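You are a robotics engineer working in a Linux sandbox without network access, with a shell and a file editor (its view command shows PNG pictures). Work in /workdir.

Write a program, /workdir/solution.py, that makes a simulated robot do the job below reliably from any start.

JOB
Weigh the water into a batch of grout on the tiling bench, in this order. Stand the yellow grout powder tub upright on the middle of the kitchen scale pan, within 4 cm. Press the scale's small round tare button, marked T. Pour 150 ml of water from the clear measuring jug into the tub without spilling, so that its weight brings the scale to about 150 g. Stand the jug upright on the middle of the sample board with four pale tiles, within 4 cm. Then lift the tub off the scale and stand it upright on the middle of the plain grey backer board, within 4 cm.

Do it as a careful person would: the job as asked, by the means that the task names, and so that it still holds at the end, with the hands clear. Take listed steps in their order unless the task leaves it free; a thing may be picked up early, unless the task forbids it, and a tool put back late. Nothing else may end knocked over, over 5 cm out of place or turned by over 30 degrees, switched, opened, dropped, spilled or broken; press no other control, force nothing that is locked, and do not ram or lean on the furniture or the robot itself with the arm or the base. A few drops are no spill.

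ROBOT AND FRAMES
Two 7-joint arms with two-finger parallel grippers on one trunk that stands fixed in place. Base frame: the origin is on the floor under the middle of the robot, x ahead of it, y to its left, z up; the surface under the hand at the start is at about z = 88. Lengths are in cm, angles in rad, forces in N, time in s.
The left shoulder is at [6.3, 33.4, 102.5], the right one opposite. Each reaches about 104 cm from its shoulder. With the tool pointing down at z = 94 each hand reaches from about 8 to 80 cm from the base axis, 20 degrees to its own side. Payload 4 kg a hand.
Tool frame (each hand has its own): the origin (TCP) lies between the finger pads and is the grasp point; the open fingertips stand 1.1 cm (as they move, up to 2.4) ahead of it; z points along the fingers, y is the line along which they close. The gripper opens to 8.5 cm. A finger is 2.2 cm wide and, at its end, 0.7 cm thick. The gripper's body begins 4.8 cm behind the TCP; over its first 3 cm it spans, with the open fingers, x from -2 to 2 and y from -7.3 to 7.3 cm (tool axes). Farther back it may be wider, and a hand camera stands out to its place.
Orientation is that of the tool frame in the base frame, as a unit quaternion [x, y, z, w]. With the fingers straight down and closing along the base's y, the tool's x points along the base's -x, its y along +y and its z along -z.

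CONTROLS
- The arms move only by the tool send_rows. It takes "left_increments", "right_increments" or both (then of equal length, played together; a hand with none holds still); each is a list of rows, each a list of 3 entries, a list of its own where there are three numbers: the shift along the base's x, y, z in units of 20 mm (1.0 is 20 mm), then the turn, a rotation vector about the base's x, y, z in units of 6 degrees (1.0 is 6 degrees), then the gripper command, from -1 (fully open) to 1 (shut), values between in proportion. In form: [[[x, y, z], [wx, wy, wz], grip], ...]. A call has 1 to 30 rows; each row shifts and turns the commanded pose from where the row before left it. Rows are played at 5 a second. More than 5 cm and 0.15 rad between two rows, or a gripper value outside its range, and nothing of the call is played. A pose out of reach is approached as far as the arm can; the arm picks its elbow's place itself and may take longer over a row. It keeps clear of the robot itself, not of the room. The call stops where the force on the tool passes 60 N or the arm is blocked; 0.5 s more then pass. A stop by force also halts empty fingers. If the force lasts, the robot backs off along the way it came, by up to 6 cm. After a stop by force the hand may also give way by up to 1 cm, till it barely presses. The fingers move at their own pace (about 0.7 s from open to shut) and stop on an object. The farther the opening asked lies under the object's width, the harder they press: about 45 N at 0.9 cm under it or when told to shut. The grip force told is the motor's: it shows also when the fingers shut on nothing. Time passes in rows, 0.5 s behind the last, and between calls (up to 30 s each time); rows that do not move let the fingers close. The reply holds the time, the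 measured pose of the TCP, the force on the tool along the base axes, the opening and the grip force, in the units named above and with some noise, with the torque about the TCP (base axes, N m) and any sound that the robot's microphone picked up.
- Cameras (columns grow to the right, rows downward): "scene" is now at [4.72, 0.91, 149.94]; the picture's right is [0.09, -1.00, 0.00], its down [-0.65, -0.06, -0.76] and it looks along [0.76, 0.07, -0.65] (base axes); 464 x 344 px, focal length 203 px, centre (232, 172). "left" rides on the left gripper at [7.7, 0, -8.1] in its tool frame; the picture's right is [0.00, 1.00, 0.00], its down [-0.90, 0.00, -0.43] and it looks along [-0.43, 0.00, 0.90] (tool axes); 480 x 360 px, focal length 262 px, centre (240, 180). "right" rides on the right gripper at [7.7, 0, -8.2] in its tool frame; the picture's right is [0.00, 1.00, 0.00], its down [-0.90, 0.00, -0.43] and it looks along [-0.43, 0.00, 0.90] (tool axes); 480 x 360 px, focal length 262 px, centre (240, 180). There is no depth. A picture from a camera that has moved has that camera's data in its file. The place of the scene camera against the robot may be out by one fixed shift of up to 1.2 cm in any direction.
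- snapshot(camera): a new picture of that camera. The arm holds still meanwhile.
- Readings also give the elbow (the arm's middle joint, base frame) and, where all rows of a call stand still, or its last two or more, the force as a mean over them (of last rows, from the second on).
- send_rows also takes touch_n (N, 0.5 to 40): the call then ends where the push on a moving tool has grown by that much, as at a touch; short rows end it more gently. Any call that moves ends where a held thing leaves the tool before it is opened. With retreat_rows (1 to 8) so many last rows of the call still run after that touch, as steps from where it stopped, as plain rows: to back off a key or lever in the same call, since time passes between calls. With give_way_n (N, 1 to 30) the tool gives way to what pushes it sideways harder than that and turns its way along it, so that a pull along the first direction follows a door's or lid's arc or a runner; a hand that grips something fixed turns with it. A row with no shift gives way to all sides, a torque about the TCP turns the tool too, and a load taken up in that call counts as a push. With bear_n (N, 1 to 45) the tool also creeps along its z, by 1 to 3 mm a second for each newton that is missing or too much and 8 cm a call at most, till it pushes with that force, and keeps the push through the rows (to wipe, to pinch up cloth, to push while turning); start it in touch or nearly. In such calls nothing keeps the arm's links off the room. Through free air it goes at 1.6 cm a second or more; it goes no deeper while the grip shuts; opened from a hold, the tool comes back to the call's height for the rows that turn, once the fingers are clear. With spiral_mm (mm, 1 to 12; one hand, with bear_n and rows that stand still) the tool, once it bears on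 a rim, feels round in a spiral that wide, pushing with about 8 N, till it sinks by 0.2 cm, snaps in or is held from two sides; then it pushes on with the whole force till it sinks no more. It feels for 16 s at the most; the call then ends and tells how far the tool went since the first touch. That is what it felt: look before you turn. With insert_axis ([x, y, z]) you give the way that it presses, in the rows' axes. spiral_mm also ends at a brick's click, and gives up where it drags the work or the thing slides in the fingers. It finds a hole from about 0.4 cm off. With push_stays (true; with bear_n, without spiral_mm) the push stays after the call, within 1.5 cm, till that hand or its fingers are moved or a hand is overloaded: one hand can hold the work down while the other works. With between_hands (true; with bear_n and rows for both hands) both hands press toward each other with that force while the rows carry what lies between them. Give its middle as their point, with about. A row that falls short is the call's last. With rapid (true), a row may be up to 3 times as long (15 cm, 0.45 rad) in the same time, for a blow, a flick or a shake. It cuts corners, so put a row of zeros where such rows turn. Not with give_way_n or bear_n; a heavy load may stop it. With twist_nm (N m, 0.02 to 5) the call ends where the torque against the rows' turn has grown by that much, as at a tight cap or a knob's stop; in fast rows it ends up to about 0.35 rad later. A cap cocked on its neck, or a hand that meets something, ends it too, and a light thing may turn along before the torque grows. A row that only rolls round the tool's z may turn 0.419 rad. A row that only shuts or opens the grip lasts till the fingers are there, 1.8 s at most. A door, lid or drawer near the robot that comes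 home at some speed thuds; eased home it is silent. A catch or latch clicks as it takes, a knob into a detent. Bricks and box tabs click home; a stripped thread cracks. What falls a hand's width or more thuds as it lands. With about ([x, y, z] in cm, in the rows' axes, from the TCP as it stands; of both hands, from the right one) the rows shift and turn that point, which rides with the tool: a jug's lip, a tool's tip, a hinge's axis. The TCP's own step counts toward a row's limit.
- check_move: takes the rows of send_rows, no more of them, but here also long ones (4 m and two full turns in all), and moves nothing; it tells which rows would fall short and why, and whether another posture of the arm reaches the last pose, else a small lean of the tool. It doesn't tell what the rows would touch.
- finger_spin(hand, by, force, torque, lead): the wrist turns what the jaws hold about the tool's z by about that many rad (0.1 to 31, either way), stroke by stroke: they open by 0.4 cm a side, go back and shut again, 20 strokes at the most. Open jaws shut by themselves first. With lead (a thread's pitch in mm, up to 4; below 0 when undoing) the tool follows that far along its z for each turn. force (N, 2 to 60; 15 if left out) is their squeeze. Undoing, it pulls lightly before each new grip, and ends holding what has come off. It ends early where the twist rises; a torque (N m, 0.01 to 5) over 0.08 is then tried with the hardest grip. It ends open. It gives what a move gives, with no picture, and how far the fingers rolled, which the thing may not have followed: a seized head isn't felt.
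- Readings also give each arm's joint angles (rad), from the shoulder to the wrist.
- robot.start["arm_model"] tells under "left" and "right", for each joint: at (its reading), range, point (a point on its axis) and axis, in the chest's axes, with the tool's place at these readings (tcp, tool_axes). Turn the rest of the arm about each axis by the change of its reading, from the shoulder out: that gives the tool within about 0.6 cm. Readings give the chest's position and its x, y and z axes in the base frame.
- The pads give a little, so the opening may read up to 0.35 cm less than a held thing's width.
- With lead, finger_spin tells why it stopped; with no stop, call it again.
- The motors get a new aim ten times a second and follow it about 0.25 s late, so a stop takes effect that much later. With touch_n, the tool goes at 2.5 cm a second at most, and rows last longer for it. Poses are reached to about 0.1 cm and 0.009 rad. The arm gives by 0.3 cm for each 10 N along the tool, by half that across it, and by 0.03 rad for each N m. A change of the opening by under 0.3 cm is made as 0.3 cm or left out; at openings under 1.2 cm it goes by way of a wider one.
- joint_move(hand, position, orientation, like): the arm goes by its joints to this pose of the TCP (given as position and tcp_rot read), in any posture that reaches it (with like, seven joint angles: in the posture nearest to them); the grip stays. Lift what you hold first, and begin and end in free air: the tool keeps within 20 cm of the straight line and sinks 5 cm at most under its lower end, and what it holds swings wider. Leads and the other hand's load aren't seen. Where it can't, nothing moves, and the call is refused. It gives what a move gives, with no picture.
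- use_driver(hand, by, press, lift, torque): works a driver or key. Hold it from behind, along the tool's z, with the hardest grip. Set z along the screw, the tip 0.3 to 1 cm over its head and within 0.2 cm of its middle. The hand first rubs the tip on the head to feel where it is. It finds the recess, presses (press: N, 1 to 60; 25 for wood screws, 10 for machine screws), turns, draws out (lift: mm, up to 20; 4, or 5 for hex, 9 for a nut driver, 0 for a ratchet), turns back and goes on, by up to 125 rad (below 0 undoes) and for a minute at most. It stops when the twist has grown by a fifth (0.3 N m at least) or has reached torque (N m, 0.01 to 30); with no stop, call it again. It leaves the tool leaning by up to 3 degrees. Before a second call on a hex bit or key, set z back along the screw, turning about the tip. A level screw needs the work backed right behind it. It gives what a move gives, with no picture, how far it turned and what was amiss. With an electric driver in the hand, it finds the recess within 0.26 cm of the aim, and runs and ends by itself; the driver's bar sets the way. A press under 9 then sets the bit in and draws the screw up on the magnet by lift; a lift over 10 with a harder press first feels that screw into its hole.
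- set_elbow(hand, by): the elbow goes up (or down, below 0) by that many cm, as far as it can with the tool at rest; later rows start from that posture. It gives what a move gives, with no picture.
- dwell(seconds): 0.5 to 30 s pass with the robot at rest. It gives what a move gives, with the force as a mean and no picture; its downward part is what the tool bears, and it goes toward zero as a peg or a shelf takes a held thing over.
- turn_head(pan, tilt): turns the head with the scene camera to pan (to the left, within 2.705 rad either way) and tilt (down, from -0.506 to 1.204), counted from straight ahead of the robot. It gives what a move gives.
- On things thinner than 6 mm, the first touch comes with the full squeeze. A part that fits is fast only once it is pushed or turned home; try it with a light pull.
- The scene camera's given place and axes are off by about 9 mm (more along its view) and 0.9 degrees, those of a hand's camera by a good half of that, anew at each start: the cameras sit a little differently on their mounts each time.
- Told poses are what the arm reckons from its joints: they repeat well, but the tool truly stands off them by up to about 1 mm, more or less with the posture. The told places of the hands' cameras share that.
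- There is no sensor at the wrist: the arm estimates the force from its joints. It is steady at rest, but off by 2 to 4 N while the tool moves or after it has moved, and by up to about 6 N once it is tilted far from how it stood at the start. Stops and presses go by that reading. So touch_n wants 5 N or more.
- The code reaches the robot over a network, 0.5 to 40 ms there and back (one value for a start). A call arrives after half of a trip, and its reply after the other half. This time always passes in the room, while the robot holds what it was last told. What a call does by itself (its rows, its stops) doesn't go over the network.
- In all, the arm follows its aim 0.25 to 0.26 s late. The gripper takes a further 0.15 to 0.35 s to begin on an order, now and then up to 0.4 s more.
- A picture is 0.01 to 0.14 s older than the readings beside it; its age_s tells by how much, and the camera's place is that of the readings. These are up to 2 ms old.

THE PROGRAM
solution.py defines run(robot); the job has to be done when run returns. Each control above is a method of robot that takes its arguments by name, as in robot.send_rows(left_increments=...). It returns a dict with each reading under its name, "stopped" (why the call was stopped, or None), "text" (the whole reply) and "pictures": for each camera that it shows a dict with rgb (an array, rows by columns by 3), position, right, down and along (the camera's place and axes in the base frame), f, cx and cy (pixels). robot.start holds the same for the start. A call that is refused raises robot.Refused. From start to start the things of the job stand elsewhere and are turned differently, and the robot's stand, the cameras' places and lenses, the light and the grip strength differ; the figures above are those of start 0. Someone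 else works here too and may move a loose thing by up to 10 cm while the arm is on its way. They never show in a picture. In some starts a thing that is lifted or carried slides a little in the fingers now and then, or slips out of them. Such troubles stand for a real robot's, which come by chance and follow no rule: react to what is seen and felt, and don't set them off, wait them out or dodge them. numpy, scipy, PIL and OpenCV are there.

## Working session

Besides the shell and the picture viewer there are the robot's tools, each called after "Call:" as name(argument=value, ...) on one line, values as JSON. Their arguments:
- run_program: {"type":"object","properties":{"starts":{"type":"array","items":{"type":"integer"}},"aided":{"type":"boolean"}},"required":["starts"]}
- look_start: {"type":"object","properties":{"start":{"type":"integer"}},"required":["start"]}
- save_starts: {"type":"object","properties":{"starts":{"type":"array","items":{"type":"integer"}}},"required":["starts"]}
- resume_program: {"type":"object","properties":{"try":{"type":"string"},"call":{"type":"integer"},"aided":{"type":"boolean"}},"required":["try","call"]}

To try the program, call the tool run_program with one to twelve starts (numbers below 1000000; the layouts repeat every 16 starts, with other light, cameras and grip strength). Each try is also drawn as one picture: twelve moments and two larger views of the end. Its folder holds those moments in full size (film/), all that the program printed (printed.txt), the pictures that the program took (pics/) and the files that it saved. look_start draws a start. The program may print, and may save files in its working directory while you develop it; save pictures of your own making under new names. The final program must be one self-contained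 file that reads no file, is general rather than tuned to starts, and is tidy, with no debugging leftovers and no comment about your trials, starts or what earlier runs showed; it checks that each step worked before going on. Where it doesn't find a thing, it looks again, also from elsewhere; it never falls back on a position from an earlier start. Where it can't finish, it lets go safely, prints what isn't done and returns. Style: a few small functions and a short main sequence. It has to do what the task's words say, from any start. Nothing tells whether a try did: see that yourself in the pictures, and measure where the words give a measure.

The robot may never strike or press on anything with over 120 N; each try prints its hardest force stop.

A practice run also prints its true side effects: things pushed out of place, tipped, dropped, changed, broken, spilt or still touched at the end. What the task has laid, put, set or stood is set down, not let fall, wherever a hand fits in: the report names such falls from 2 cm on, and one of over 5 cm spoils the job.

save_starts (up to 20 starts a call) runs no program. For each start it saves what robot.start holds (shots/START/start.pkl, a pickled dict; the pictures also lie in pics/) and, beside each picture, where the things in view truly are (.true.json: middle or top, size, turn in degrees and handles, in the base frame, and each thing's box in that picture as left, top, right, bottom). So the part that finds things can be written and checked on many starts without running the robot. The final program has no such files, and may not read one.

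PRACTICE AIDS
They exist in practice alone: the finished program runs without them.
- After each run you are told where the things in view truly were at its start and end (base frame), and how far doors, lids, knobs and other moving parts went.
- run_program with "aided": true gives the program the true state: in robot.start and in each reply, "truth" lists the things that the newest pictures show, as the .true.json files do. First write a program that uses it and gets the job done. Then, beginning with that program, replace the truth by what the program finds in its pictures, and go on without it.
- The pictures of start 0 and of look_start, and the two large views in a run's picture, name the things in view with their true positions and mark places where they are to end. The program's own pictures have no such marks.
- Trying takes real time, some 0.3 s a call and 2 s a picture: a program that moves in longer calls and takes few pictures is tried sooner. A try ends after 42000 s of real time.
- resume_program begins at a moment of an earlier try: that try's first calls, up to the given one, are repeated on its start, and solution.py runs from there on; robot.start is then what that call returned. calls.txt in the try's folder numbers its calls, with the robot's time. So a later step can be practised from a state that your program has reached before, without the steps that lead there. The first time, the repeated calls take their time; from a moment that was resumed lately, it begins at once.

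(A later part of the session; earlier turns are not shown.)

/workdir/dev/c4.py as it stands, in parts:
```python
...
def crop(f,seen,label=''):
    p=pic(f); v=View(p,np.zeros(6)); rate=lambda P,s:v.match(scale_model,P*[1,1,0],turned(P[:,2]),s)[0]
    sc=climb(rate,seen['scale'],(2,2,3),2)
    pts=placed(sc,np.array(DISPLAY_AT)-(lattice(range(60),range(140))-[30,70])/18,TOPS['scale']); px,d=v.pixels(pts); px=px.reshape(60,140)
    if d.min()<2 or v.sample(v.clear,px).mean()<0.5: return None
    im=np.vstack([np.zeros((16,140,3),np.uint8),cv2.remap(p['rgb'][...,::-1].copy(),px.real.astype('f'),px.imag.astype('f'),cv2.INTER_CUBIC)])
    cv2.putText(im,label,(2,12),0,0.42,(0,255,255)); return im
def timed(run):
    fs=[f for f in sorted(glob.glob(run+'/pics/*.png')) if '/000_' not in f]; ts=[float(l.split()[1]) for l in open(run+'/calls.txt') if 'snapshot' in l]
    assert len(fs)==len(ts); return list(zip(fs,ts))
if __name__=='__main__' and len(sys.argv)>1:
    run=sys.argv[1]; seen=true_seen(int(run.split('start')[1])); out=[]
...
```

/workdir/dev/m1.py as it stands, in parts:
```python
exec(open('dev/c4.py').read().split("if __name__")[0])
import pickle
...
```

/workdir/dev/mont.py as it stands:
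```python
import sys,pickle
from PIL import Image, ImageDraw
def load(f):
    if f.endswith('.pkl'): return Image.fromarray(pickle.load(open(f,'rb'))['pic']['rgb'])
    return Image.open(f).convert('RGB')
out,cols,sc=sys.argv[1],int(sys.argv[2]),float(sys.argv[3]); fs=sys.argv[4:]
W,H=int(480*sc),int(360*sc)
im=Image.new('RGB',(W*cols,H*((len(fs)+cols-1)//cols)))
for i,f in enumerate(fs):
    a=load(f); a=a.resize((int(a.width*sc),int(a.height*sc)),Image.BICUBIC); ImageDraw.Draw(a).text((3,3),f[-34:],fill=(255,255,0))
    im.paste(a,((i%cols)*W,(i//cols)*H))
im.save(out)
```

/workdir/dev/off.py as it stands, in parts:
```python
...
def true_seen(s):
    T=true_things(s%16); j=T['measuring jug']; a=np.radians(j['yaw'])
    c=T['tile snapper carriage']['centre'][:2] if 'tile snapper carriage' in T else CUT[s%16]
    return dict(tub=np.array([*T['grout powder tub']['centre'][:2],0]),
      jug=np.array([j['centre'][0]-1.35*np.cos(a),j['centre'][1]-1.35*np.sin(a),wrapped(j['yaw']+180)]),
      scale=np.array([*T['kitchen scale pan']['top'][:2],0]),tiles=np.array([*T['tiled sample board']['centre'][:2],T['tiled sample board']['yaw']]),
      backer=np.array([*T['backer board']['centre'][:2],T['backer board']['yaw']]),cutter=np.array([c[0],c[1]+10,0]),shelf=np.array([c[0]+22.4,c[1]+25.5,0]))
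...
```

Call:
run_program(starts=[2002,2004,2006,2007,2008,2010,2013,2015])

```text
start 2002: the program ran to its end; ended at 411 s after 305 calls; force stops 0; side effects: none; picture: runs/024_start2002/film.png
truly, at the start (base frame, cm): grout powder tub middle [71.0, -16.7, 94.0], turned 155.0 degrees; kitchen scale pan top [42.4, -39.8, 89.8], turned -90.0 degrees; kitchen scale tare button middle [32.0, -45.3, 89.9], slid to -0.0 (shut 0.0, open 0.2); measuring jug middle [40.1, -19.3, 95.2], turned 39.0 degrees; tiled sample board middle [34.4, 31.9, 89.0], turned 5.0 degrees; backer board middle [70.8, -55.1, 88.6], turned -101.0 degrees; kitchen scale middle [40.6, -39.8, 88.9], turned -90.0 degrees; tile snapper carriage middle [44.6, -58.0, 100.6], slid to 0.0 (shut 0.0, open 34.5)
truly, at the end (base frame, cm): grout powder tub middle [70.5, -55.3, 95.2], turned 129.0 degrees; kitchen scale pan top [42.4, -39.8, 89.8], turned -90.0 degrees; measuring jug middle [36.2, 32.7, 97.2], turned 37.0 degrees; tiled sample board middle [34.4, 31.9, 89.0], turned 4.0 degrees; backer board middle [70.8, -55.1, 88.6], turned -101.0 degrees; tile snapper carriage middle [44.6, -58.0, 100.6], slid to 0.0 (shut 0.0, open 34.5); scoring wheel middle [44.6, -58.0, 94.4], slid to -0.0 (shut 0.0, open 0.6); tile snapper lever middle [51.1, -77.3, 103.5], turned to -0.0 degrees (shut 0.0, open 32.0); corner fixing block middle [71.1, -59.9, 129.5], turned -91.0 degrees; corner fixing block middle [71.1, -59.8, 122.2], turned -90.0 degrees; grout sponge middle [37.0, 55.0, 90.5]; lever connector middle [71.7, -52.1, 129.0], turned 1.0 degrees; lever connector middle [71.7, -52.1, 121.7], turned 2.0 degrees; lever connector middle [71.7, -71.5, 129.0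], turned 0.0 degrees; lever connector middle [71.7, -71.5, 121.7], turned -2.0 degrees; corner fixing block middle [71.1, -40.4, 129.5], turned -87.0 degrees
truly, parts that move: kitchen scale tare button slides from 0 (shut) to 2 (open) mm: -0 at the start, -0 to 1.7 on the way, -0 at the end; tile snapper carriage slides from 0 (shut) to 345 (open) mm: 0 at the start, 0 to 0 on the way, 0 at the end; scoring wheel slides from 0 (shut) to 6 (open) mm: -0 at the start, -0 to -0 on the way, -0 at the end; tile snapper lever turns from 0 (shut) to 32 (open) degrees: -0 at the start, -0 to -0 on the way, -0 at the end; bottom second bits cabinet drawer slides from 0 (shut) to 125 (open) mm: 0 at the start, 0 to 0 on the way, 0 at the end; bottom left bits cabinet drawer slides from 0 (shut) to 125 (open) mm: 0 at the start, 0 to 0 on the way, 0 at the end; third left bits cabinet drawer slides from 0 (shut) to 125 (open) mm: 0 at the start, 0 to 0 on the way, 0 at the end; second left bits cabinet drawer slides from 0 (shut) to 125 (open) mm: 0 at the start, 0 to 0 on the way, 0 at the end
The scale shows 156 g.

start 2004: the program ran to its end; ended at 358 s after 278 calls; force stops 0; side effects: none; picture: runs/024_start2004/film.png
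truly, at the start (base frame, cm): grout powder tub middle [76.2, 1.4, 94.0], turned 38.0 degrees; kitchen scale pan top [42.4, -16.9, 89.8], turned -90.0 degrees; kitchen scale tare button middle [32.0, -22.4, 89.9], slid to -0.0 (shut 0.0, open 0.2); measuring jug middle [38.8, 5.9, 95.2], turned 12.0 degrees; tiled sample board middle [36.5, 36.5, 89.0], turned -174.0 degrees; backer board middle [70.5, -42.1, 88.6], turned -85.0 degrees; kitchen scale middle [40.6, -16.9, 88.9], turned -90.0 degrees; tile snapper carriage middle [44.6, -53.0, 100.6], slid to 0.0 (shut 0.0, open 34.5)
truly, at the end (base frame, cm): grout powder tub middle [70.5, -42.1, 95.2], turned -111.0 degrees; kitchen scale pan top [42.4, -16.9, 89.8], turned -90.0 degrees; kitchen scale tare button middle [32.0, -22.4, 89.9], slid to -0.0 (shut 0.0, open 0.2); measuring jug middle [37.2, 37.6, 97.2], turned 51.0 degrees; tiled sample board middle [36.5, 36.5, 89.0], turned -174.0 degrees; backer board middle [70.5, -42.1, 88.6], turned -85.0 degrees; tile snapper carriage middle [44.6, -53.0, 100.6], slid to 0.0 (shut 0.0, open 34.5); tile snapper lever middle [51.1, -72.3, 103.5], turned to -0.0 degrees (shut 0.0, open 32.0); scoring wheel middle [44.6, -53.0, 94.4], slid to -0.0 (shut 0.0, open 0.6); corner fixing block middle [71.1, -54.9, 129.5], turned -91.0 degrees; corner fixing block middle [71.1, -54.8, 122.2], turned -90.0 degrees; grout sponge middle [37.0, 60.0, 90.5]; lever connector middle [71.7, -66.5, 129.0], turned 0.0 degrees; lever connector middle [71.7, -66.5, 121.7], turned -2.0 degrees; lever connector middle [71.7, -47.1, 129.0], turned 1.0 degrees; lever connector middle [71.7, -47.1, 121.7], turned 2.0 degrees
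truly, parts that move: kitchen scale tare button slides from 0 (shut) to 2 (open) mm: -0 at the start, -0 to 1.3 on the way, -0 at the end; tile snapper carriage slides from 0 (shut) to 345 (open) mm: 0 at the start, 0 to 0 on the way, 0 at the end; tile snapper lever turns from 0 (shut) to 32 (open) degrees: -0 at the start, -0 to -0 on the way, -0 at the end; scoring wheel slides from 0 (shut) to 6 (open) mm: -0 at the start, -0 to -0 on the way, -0 at the end; bottom third bits cabinet drawer slides from 0 (shut) to 125 (open) mm: 0 at the start, 0 to 0 on the way, 0 at the end; third third bits cabinet drawer slides from 0 (shut) to 125 (open) mm: 0 at the start, 0 to 0 on the way, 0 at the end; bottom right bits cabinet drawer slides from 0 (shut) to 125 (open) mm: 0 at the start, 0 to 0 on the way, 0 at the end; second third bits cabinet drawer slides from 0 (shut) to 125 (open) mm: 0 at the start, 0 to 0 on the way, 0 at the end
The scale shows 149 g.

start 2006: the program ran to its end; ended at 344 s after 264 calls; force stops 0; side effects: none; picture: runs/024_start2006/film.png
truly, at the start (base frame, cm): grout powder tub middle [69.3, 20.3, 94.0], turned -4.0 degrees; kitchen scale pan top [52.4, -24.5, 89.8], turned -90.0 degrees; kitchen scale tare button middle [42.0, -30.0, 89.9], slid to -0.0 (shut 0.0, open 0.2); measuring jug middle [40.5, -4.4, 95.2], turned 178.0 degrees; tiled sample board middle [46.6, 25.5, 89.0], turned 90.0 degrees; backer board middle [77.4, -19.9, 88.6], turned 100.0 degrees; grout sponge middle [47.0, 65.0, 90.5]; kitchen scale middle [50.6, -24.5, 88.9], turned -90.0 degrees; tile snapper carriage middle [54.6, -48.0, 100.6], slid to 0.0 (shut 0.0, open 34.5)
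truly, at the end (base frame, cm): grout powder tub middle [77.2, -19.7, 95.2], turned -61.0 degrees; kitchen scale pan top [52.4, -24.5, 89.8], turned -90.0 degrees; kitchen scale tare button middle [42.0, -30.0, 89.9], slid to -0.0 (shut 0.0, open 0.2); measuring jug middle [45.6, 25.1, 97.2], turned -169.0 degrees; tiled sample board middle [46.6, 25.5, 89.0], turned 90.0 degrees; backer board middle [77.4, -19.9, 88.6], turned 100.0 degrees; tile snapper carriage middle [54.6, -48.0, 100.6], slid to 0.0 (shut 0.0, open 34.5); tile snapper lever middle [61.1, -67.3, 103.5], turned to -0.0 degrees (shut 0.0, open 32.0); grout sponge middle [47.0, 65.0, 90.5]; scoring wheel middle [54.6, -48.0, 94.4], slid to -0.0 (shut 0.0, open 0.6); marked tile middle [38.1, -72.0, 88.4], turned 90.0 degrees
truly, parts that move: kitchen scale tare button slides from 0 (shut) to 2 (open) mm: -0 at the start, -0 to 1.3 on the way, -0 at the end; tile snapper carriage slides from 0 (shut) to 345 (open) mm: 0 at the start, 0 to 0 on the way, 0 at the end; tile snapper lever turns from 0 (shut) to 32 (open) degrees: -0 at the start, -0 to -0 on the way, -0 at the end; scoring wheel slides from 0 (shut) to 6 (open) mm: -0 at the start, -0 to -0 on the way, -0 at the end; bottom left bits cabinet drawer slides from 0 (shut) to 125 (open) mm: 0 at the start, 0 to 0 on the way, 0 at the end; third left bits cabinet drawer slides from 0 (shut) to 125 (open) mm: 0 at the start, 0 to 0 on the way, 0 at the end; bottom second bits cabinet drawer slides from 0 (shut) to 125 (open) mm: 0 at the start, 0 to 0 on the way, 0 at the end
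The scale shows 154 g.

start 2007: the program ran to its end; ended at 379 s after 285 calls; force stops 0; side effects: none; picture: runs/024_start2007/film.png
truly, at the start (base frame, cm): grout powder tub middle [63.6, 0.1, 94.0], turned -14.0 degrees; kitchen scale pan top [47.4, -26.7, 89.8], turned -90.0 degrees; kitchen scale tare button middle [37.0, -32.2, 89.9], slid to -0.0 (shut 0.0, open 0.2); measuring jug middle [38.9, -8.8, 95.2], turned 164.0 degrees; tiled sample board middle [41.6, 39.0, 89.0], turned 13.0 degrees; backer board middle [72.6, -35.5, 88.6], turned -95.0 degrees; kitchen scale middle [45.6, -26.7, 88.9], turned -90.0 degrees; tile snapper carriage middle [49.6, -48.0, 100.6], slid to 0.0 (shut 0.0, open 34.5); scoring wheel middle [49.6, -48.0, 94.4], slid to -0.0 (shut 0.0, open 0.6)
truly, at the end (base frame, cm): grout powder tub middle [72.2, -35.1, 95.2], turned -18.0 degrees; kitchen scale pan top [47.4, -26.7, 89.8], turned -90.0 degrees; kitchen scale tare button middle [37.0, -32.2, 89.9], slid to -0.0 (shut 0.0, open 0.2); measuring jug middle [40.1, 38.7, 97.2], turned -145.0 degrees; tiled sample board middle [41.6, 39.0, 89.0], turned 13.0 degrees; backer board middle [72.6, -35.5, 88.6], turned -95.0 degrees; tile snapper carriage middle [49.6, -48.0, 100.6], slid to 0.0 (shut 0.0, open 34.5); tile snapper lever middle [56.1, -67.2, 103.5], turned to -0.0 degrees (shut 0.0, open 32.0); scoring wheel middle [49.6, -48.0, 94.4], slid to -0.0 (shut 0.0, open 0.6); grout sponge middle [42.0, 65.0, 90.5]; marked tile middle [33.1, -72.0, 88.4], turned 90.0 degrees; lever connector middle [76.7, -61.4, 129.0], turned 0.0 degrees; lever connector middle [76.7, -61.4, 121.7], turned -2.0 degrees; corner fixing block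 middle [76.1, -49.8, 129.5], turned -91.0 degrees; corner fixing block middle [76.1, -49.8, 122.2], turned -90.0 degrees; lever connector middle [76.7, -42.0, 129.0], turned 1.0 degrees
truly, parts that move: kitchen scale tare button slides from 0 (shut) to 2 (open) mm: -0 at the start, -0 to 2 on the way, -0 at the end; tile snapper carriage slides from 0 (shut) to 345 (open) mm: 0 at the start, 0 to 0 on the way, 0 at the end; scoring wheel slides from 0 (shut) to 6 (open) mm: -0 at the start, -0 to -0 on the way, -0 at the end; tile snapper lever turns from 0 (shut) to 32 (open) degrees: -0 at the start, -0 to -0 on the way, -0 at the end; bottom left bits cabinet drawer slides from 0 (shut) to 125 (open) mm: 0 at the start, 0 to 0 on the way, 0 at the end; third left bits cabinet drawer slides from 0 (shut) to 125 (open) mm: 0 at the start, 0 to 0 on the way, 0 at the end; bottom second bits cabinet drawer slides from 0 (shut) to 125 (open) mm: 0 at the start, 0 to 0 on the way, 0 at the end; second left bits cabinet drawer slides from 0 (shut) to 125 (open) mm: 0 at the start, 0 to 0 on the way, 0 at the end
The scale shows 154 g.

start 2008: the program ran to its end; ended at 421 s after 300 calls; force stops 0; side effects: none; picture: runs/024_start2008/film.png
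truly, at the start (base frame, cm): grout powder tub middle [83.5, 10.1, 94.0], turned 57.0 degrees; kitchen scale pan top [44.1, -23.0, 89.8], turned -90.0 degrees; kitchen scale tare button middle [33.7, -28.5, 89.9], slid to -0.0 (shut 0.0, open 0.2); measuring jug middle [38.6, -0.8, 95.2], turned -145.0 degrees; tiled sample board middle [36.9, 29.2, 89.0], turned -86.0 degrees; backer board middle [70.7, -30.0, 88.6], turned 90.0 degrees; kitchen scale middle [42.3, -23.0, 88.9], turned -90.0 degrees
truly, at the end (base frame, cm): grout powder tub middle [70.5, -29.9, 95.2], turned -21.0 degrees; kitchen scale pan top [44.1, -23.0, 89.8], turned -90.0 degrees; kitchen scale tare button middle [33.7, -28.5, 89.9], slid to -0.0 (shut 0.0, open 0.2); measuring jug middle [37.6, 28.9, 97.2], turned 36.0 degrees; tiled sample board middle [36.9, 29.2, 89.0], turned -86.0 degrees; backer board middle [70.7, -30.0, 88.6], turned 90.0 degrees; tile snapper carriage middle [49.6, -53.0, 100.6], slid to 0.0 (shut 0.0, open 34.5); tile snapper lever middle [56.1, -72.3, 103.5], turned to -0.0 degrees (shut 0.0, open 32.0); scoring wheel middle [49.6, -53.0, 94.4], slid to -0.0 (shut 0.0, open 0.6); grout sponge middle [42.0, 60.0, 90.5]; corner fixing block middle [76.1, -54.9, 129.5], turned -91.0 degrees; corner fixing block middle [76.1, -54.8, 122.2], turned -90.0 degrees; lever connector middle [76.7, -66.5, 129.0], turned 0.0 degrees; lever connector middle [76.7, -66.5, 121.7], turned -2.0 degrees; marked tile middle [33.1, -77.0, 88.4], turned 90.0 degrees; lever connector middle [76.7, -47.1, 129.0], turned 1.0 degrees
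truly, parts that move: kitchen scale tare button slides from 0 (shut) to 2 (open) mm: -0 at the start, -0 to 2 on the way, -0 at the end; tile snapper carriage slides from 0 (shut) to 345 (open) mm: 0 at the start, 0 to 0 on the way, 0 at the end; scoring wheel slides from 0 (shut) to 6 (open) mm: -0 at the start, -0 to -0 on the way, -0 at the end; tile snapper lever turns from 0 (shut) to 32 (open) degrees: -0 at the start, -0 to -0 on the way, -0 at the end; bottom left bits cabinet drawer slides from 0 (shut) to 125 (open) mm: 0 at the start, 0 to 0 on the way, 0 at the end; third left bits cabinet drawer slides from 0 (shut) to 125 (open) mm: 0 at the start, 0 to 0 on the way, 0 at the end; bottom second bits cabinet drawer slides from 0 (shut) to 125 (open) mm: 0 at the start, 0 to 0 on the way, 0 at the end
The scale shows 159 g.

start 2010: the simulator could not run this start; take another

start 2013: the simulator could not run this start; take another

start 2015: the program ran to its end; ended at 401 s after 301 calls; force stops 0; side effects: none; picture: runs/024_start2015/film.png
truly, at the start (base frame, cm): grout powder tub middle [55.1, 12.3, 94.0], turned 94.0 degrees; kitchen scale pan top [47.4, -10.0, 89.8], turned -90.0 degrees; kitchen scale tare button middle [37.0, -15.5, 89.9], slid to -0.0 (shut 0.0, open 0.2); measuring jug middle [39.6, 12.0, 95.2], turned -90.0 degrees; tiled sample board middle [39.6, 43.1, 89.0], turned 174.0 degrees; backer board middle [74.1, -18.1, 88.6], turned -104.0 degrees; kitchen scale middle [45.6, -10.0, 88.9], turned -90.0 degrees; tile snapper carriage middle [49.6, -48.0, 100.6], slid to 0.0 (shut 0.0, open 34.5)
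truly, at the end (base frame, cm): grout powder tub middle [75.2, -18.1, 95.2], turned 61.0 degrees; kitchen scale pan top [47.4, -10.0, 89.8], turned -90.0 degrees; kitchen scale tare button middle [37.0, -15.5, 89.9], slid to -0.0 (shut 0.0, open 0.2); measuring jug middle [40.3, 44.2, 97.2], turned 67.0 degrees; tiled sample board middle [39.6, 43.1, 89.0], turned 174.0 degrees; backer board middle [74.1, -18.1, 88.6], turned -103.0 degrees; tile snapper carriage middle [49.6, -48.0, 100.6], slid to 0.0 (shut 0.0, open 34.5); tile snapper lever middle [56.1, -67.3, 103.5], turned to -0.0 degrees (shut 0.0, open 32.0); scoring wheel middle [49.6, -48.0, 94.4], slid to -0.0 (shut 0.0, open 0.6); grout sponge middle [42.0, 65.0, 90.5]; marked tile middle [33.1, -72.0, 88.4], turned 90.0 degrees; lever connector middle [76.7, -61.5, 129.0], turned 0.0 degrees; lever connector middle [76.7, -61.5, 121.7], turned -2.0 degrees; corner fixing block middle [76.1, -49.9, 129.5], turned -91.0 degrees; corner fixing block middle [76.1, -49.8, 122.2], turned -90.0 degrees; lever connector middle [76.7, -42.1, 129.0], turned 1.0 degrees
truly, parts that move: kitchen scale tare button slides from 0 (shut) to 2 (open) mm: -0 at the start, -0 to 1.6 on the way, -0 at the end; tile snapper carriage slides from 0 (shut) to 345 (open) mm: 0 at the start, 0 to 0 on the way, 0 at the end; scoring wheel slides from 0 (shut) to 6 (open) mm: -0 at the start, -0 to -0 on the way, -0 at the end; tile snapper lever turns from 0 (shut) to 32 (open) degrees: -0 at the start, -0 to -0 on the way, -0 at the end; bottom left bits cabinet drawer slides from 0 (shut) to 125 (open) mm: 0 at the start, 0 to 0 on the way, 0 at the end; third left bits cabinet drawer slides from 0 (shut) to 125 (open) mm: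 0 at the start, 0 to 0 on the way, 0 at the end; second left bits cabinet drawer slides from 0 (shut) to 125 (open) mm: 0 at the start, 0 to 0 on the way, 0 at the end; bottom second bits cabinet drawer slides from 0 (shut) to 125 (open) mm: 0 at the start, 0 to 0 on the way, 0 at the end
The scale shows 162 g.
```

```bash
cd /workdir; for r in runs/024_start2010 runs/024_start2013 runs/016_start1018; do echo $r; ls -la --time-style=full-iso $r | cut -c24-; ls -l --time-style=full-iso $r/pics/*.png | cut -c24- | tail -5; cat $r/printed.txt 2>/dev/null; done; for r in runs/024_*; do echo $r $(ls -l --time-style=+%H:%M $r/pics/*.png | awk '{print $6}' | sort | sed -n '1p;$p') $(ls $r/pics/*.png | wc -l); done
```

```text
runs/024_start2010

ent  4096 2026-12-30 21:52:08.374949458 +0000 .
ent  4096 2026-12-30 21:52:45.162950802 +0000 ..
ent 12288 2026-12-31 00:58:30.788844284 +0000 .link
ent 12288 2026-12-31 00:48:05.810869146 +0000 pics
ent    23 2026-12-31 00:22:08.539278406 +0000 printed.txt
ent 62210 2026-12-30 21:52:07.994518481 +0000 solution.py
t 227701 1970-01-01 00:00:00.000000000 +0000 runs/024_start2010/pics/231_right.png
t 223774 1970-01-01 00:00:00.000000000 +0000 runs/024_start2010/pics/239_right.png
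t 221692 1970-01-01 00:00:00.000000000 +0000 runs/024_start2010/pics/240_right.png
t 235438 1970-01-01 00:00:00.000000000 +0000 runs/024_start2010/pics/241_left.png
t 237518 1970-01-01 00:00:00.000000000 +0000 runs/024_start2010/pics/248_left.png
The scale shows 154 g.
runs/024_start2013

ent  4096 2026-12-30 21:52:45.506950815 +0000 .
ent  4096 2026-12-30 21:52:45.162950802 +0000 ..
ent 20480 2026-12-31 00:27:22.506468732 +0000 .link
ent 12288 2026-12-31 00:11:43.410589787 +0000 pics
ent     0 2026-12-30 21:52:45.496423065 +0000 printed.txt
ent 62210 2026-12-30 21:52:45.166121585 +0000 solution.py
t 233628 1970-01-01 00:00:00.000000000 +0000 runs/024_start2013/pics/266_scene.png
t 233866 1970-01-01 00:00:00.000000000 +0000 runs/024_start2013/pics/270_scene.png
t 209830 1970-01-01 00:00:00.000000000 +0000 runs/024_start2013/pics/271_right.png
t 233527 1970-01-01 00:00:00.000000000 +0000 runs/024_start2013/pics/273_scene.png
t 209991 1970-01-01 00:00:00.000000000 +0000 runs/024_start2013/pics/274_right.png
runs/016_start1018

ent  4096 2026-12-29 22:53:18.607925751 +0000 .
ent  4096 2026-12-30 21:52:45.162950802 +0000 ..
ent 20480 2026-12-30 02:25:08.151499689 +0000 .link
ent 12288 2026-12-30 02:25:04.374940064 +0000 pics
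ent    23 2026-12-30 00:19:11.464975212 +0000 printed.txt
ent 60256 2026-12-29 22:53:18.282291106 +0000 solution.py
t 237870 1970-01-01 00:00:00.000000000 +0000 runs/016_start1018/pics/266_scene.png
t 283561 1970-01-01 00:00:00.000000000 +0000 runs/016_start1018/pics/267_left.png
t 287800 1970-01-01 00:00:00.000000000 +0000 runs/016_start1018/pics/273_left.png
t 234763 1970-01-01 00:00:00.000000000 +0000 runs/016_start1018/pics/281_scene.png
t 234881 1970-01-01 00:00:00.000000000 +0000 runs/016_start1018/pics/282_scene.png
The scale shows 155 g.
runs/024_start2002 00:00 00:00 134
runs/024_start2004 00:00 00:00 126
runs/024_start2006 00:00 00:00 119
runs/024_start2007 00:00 00:00 127
runs/024_start2008 00:00 00:00 133
runs/024_start2010 00:00 00:00 100
runs/024_start2013 00:00 00:00 109
runs/024_start2015 00:00 00:00 132
```

```bash
cd /workdir; python dev/mont.py dev/m2.png 4 0.85 runs/024_start2010/pics/{240_right,241_left,248_left}.png runs/024_start2013/pics/{270_scene,271_right,273_scene,274_right}.png $(ls runs/024_start2013/pics/*left.png | tail -1); timeout 500 python dev/c2.py runs/024_ >/tmp/c2.txt 2>&1; cat /tmp/c2.txt; cp dev/m2.png dev/m1.png;  python dev/mont.py dev/m2.png 4 0.85 runs/024_start2010/pics/{240_right,241_left,248_left}.png runs/024_start2013/pics/{270_scene,271_right,273_scene,274_right}.png $(ls runs/024_start2013/pics/*left.png | tail -1)
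```

```text
2002 tub off pan middle 0.3 | first 0 last [96, 108, 119, 131, 135, 143, 147]
     llrrsrslsrslsrssslsllslslslslslsllssrrrslssrsrslsrslsllslslsls#lslslslslslslslssrsrrrlllsssrsrrsrsrsrsrsrrss
2004 tub off pan middle 0.2 | first 0 last [95, 111, 118, 123, 134, 140, 145]
     llrrsrsrslslssslsllslslslslslsllssrrrsrsrslsllslslslsls#lslslslslslssrsrrrlllsssrsrrsrsrsrsrsrsrrss
2006 tub off pan middle 0.2 | first 0 last [91, 108, 123, 128, 136, 141, 146]
     llrrslsrslssslsllslslslslslslsllssrrrslsrslsllslslsls#lslslslslslssrsrrrlllsssrsrrsrsrsrsrrss
2007 tub off pan middle 0.4 | first 0 last [113, 117, 129, 135, 143, 143, 151]
     llrrslslslsrslsssrsrrsrsrsrsrsrsrrssrrrslsrslsllslsls#lslslslslslslslssrsrrrlllsssrsrrsrsrsrsrsrrss
2008 tub off pan middle 0.5 | first 0 last [95, 99, 111, 125, 134, 141, 146]
     llrrsrsrslslssslsllslslslslslslsllssrrrsrssrsrslsrslsllslslslsls#lslslslslslssrsrrrlllsssrsrrsrsrsrsrsrrss
2010 tub off pan middle 0.4 | first 0 last [95, 116, 120, 128, 130, 136, 147]
     llrrslsrsrslssslsllslslslslsllssrrrslsrslsllslslsls#lslslslslslslssrsrrrll
2013 tub off pan middle 0.9 | first 0 last [74, 92, 106, 105, 121, 126, 143]
     llrrsrslsrslslssslsllslslslslslsllssrrrsrssrsrsrsrslsllslslslsls#lslslslslslslssrsr
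2015 tub off pan middle 0.3 | first 0 last [112, 126, 132, 137, 138, 144, 149]
     llrrsrslslssslsllslslslslsllssrrrsrsslslsrsrslsllslslslsls#lslslslslssrsrrrsrsrrrlllsssrsrrsrsrsrsrsrrss
```

View /workdir/dev/m2.png

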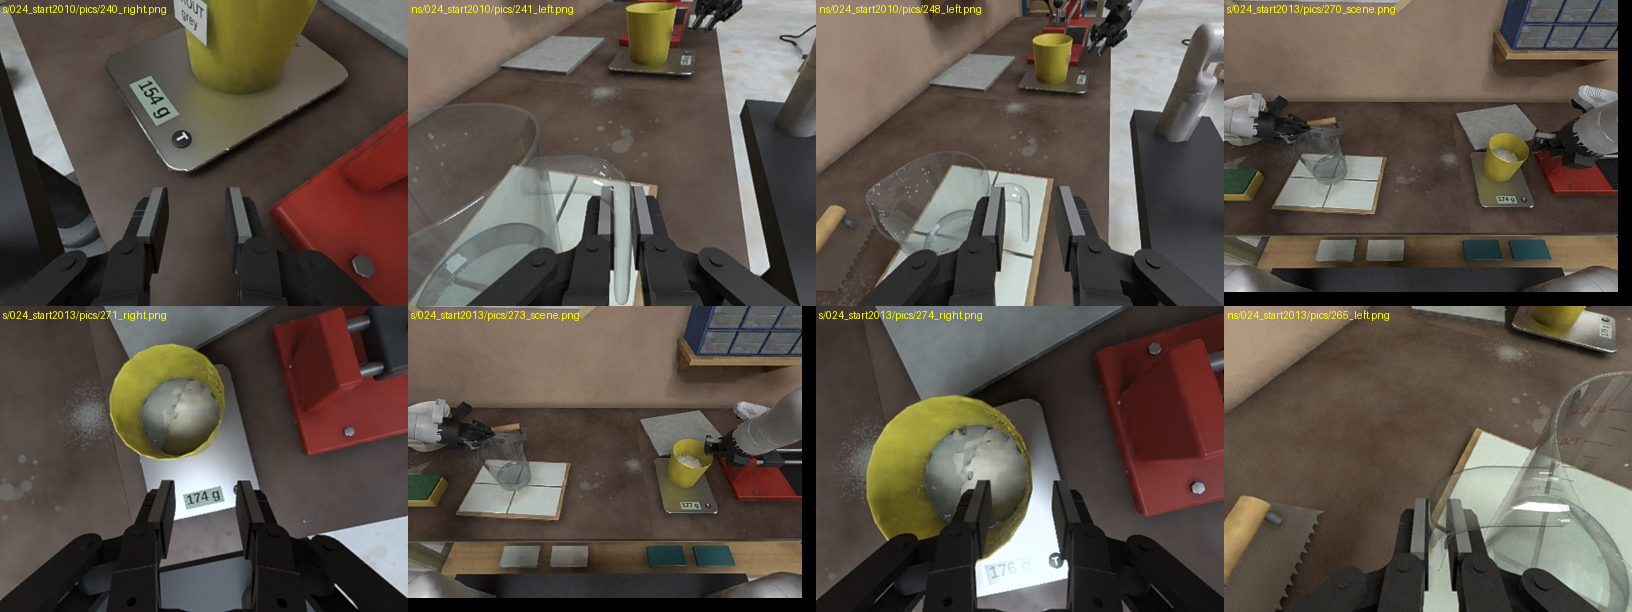

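```bash
cd /workdir; cat > dev/m4.py <<'EOF'
exec(open('dev/c4.py').read().split("if __name__")[0])
rows=[]
for run in sorted(glob.glob(sys.argv[1]+'*')):
    if not os.path.exists(run+'/calls.txt'): continue
    ft=timed(run); cams=[f.split('_')[-1][0] for f,_ in ft]; s=''.join(cams)
    groups=[list(g) for _,g in itertools.groupby(range(len(ft)),key=lambda i:cams[i])]; g=max(groups,key=len)
    seen=true_seen(int(run.split('start')[1])); k=s.index('rrrlll',g[-1]) if 'rrrlll' in s[g[-1]:] else s.rindex('rrrl')
    pre=[i for i in range(g[-1]+1,k) if cams[i]=='r']
    ims=[crop(ft[i][0],seen,f"{run[-4:]} {l}") for i,l in ((g[1],'tared'),(g[-1],'trickled'),(pre[0],'unsettled'),(k+2,'settled'))]
    ims=[np.zeros((76,140,3),np.uint8) if im is None else im for im in ims]
    rows.append(np.hstack(ims))
if len(rows)%2: rows.append(rows[0]*0)
cv2.imwrite('dev/m2.png',np.vstack([np.hstack(rows[i:i+2]) for i in range(0,len(rows),2)]))
EOF
sed -i '1i import os' dev/m4.py; timeout 500 python dev/m4.py runs/024_; python dev/mont.py dev/m1.png 1 0.8 runs/024_start2015/film.png
```

```text
(no output)
```

View /workdir/dev/m2.png

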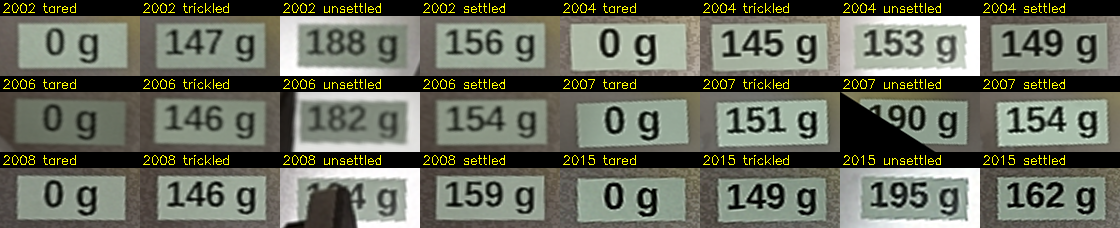

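View /workdir/dev/m1.png

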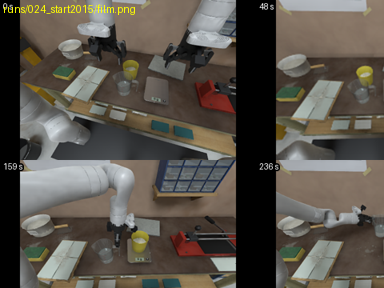

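View /workdir/runs/024_start2015/film.png

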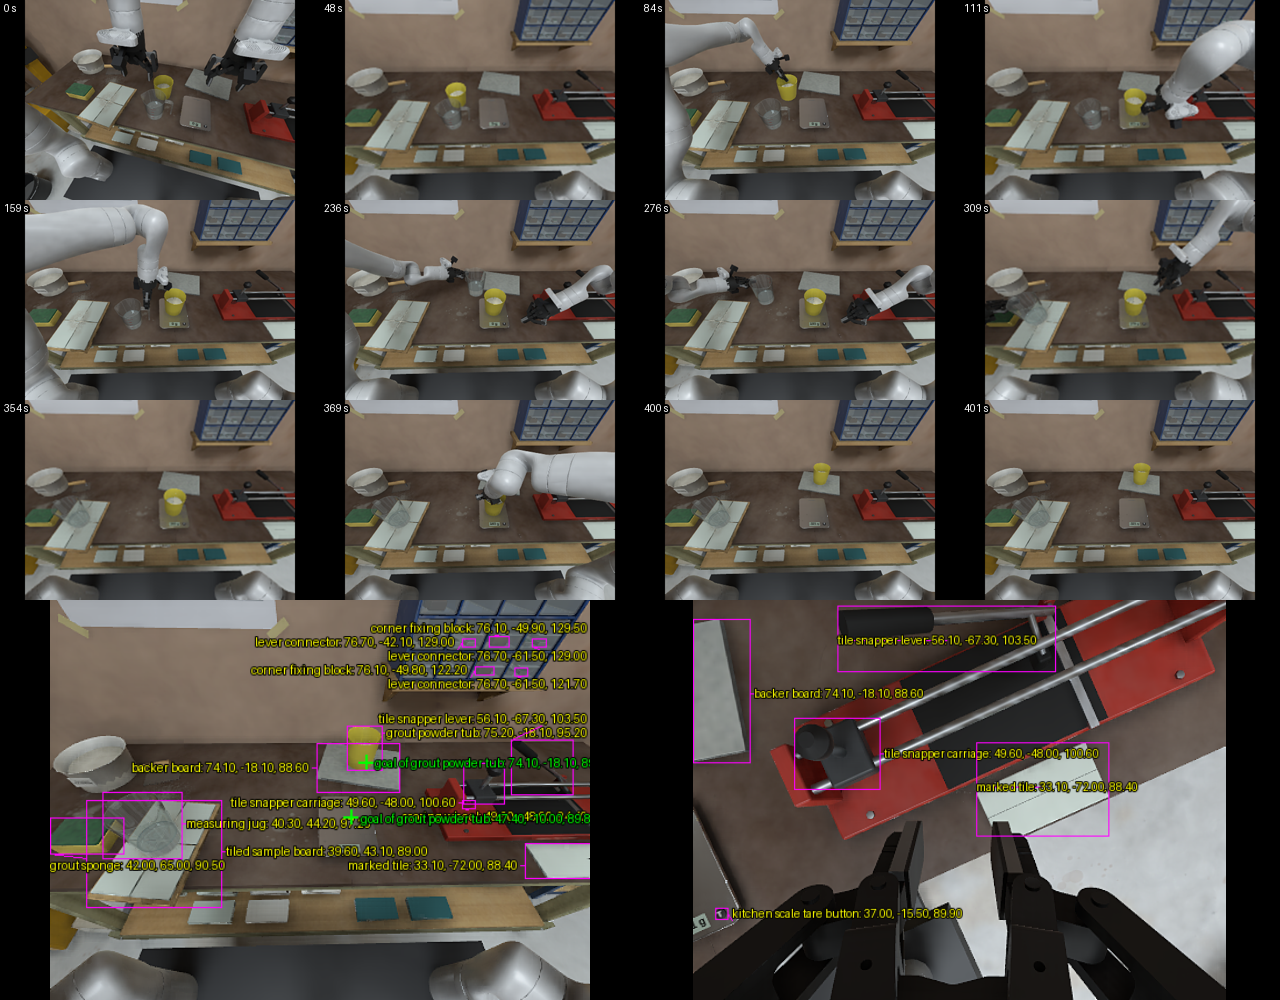

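```bash
cd /workdir; timeout 500 python dev/la.py runs/024_ 2>&1 | cut -c1-200; md5sum solution.py final_v2.py
```

```text
024_start2002 90 [4.54 4.76 4.68 0.6  0.27] [3.52 3.38 3.42 0.58 0.25] drop [1.02 1.38 1.26]
024_start2004 90 [4.3  4.52 4.34 0.66 0.24] [2.56 2.66 2.66 0.72 0.26] drop [1.74 1.86 1.68]
024_start2006 -90 [2.3  4.8  4.78 0.33 0.25] [3.86 3.78 3.82 0.81 0.31] drop [-1.56  1.02  0.96]
024_start2007 -90 [4.22 4.22 4.22 0.64 0.23] [3.28 3.64 3.32 0.45 0.3 ] drop [0.94 0.58 0.9 ]
024_start2008 90 [4.98 5.42 5.04 0.56 0.27] [3.76 4.08 4.12 0.7  0.26] drop [1.22 1.34 0.92]
024_start2010 -90 [3.14 4.64 3.9  0.38 0.19] [2.74 3.66 3.6  0.35 0.14] drop [0.4  0.98 0.3 ]
024_start2013 90 [4.62 4.64 4.62 0.57 0.22] [3.8  4.2  4.22 0.49 0.23] drop [0.82 0.44 0.4 ]
024_start2015 90 [5.24 5.3  5.3  0.66 0.27] [3.72 3.84 3.76 0.67 0.26] drop [1.52 1.46 1.54]
fc65c0d112199d5c84bb892b8d78d22d  solution.py
fc65c0d112199d5c84bb892b8d78d22d  final_v2.py
```

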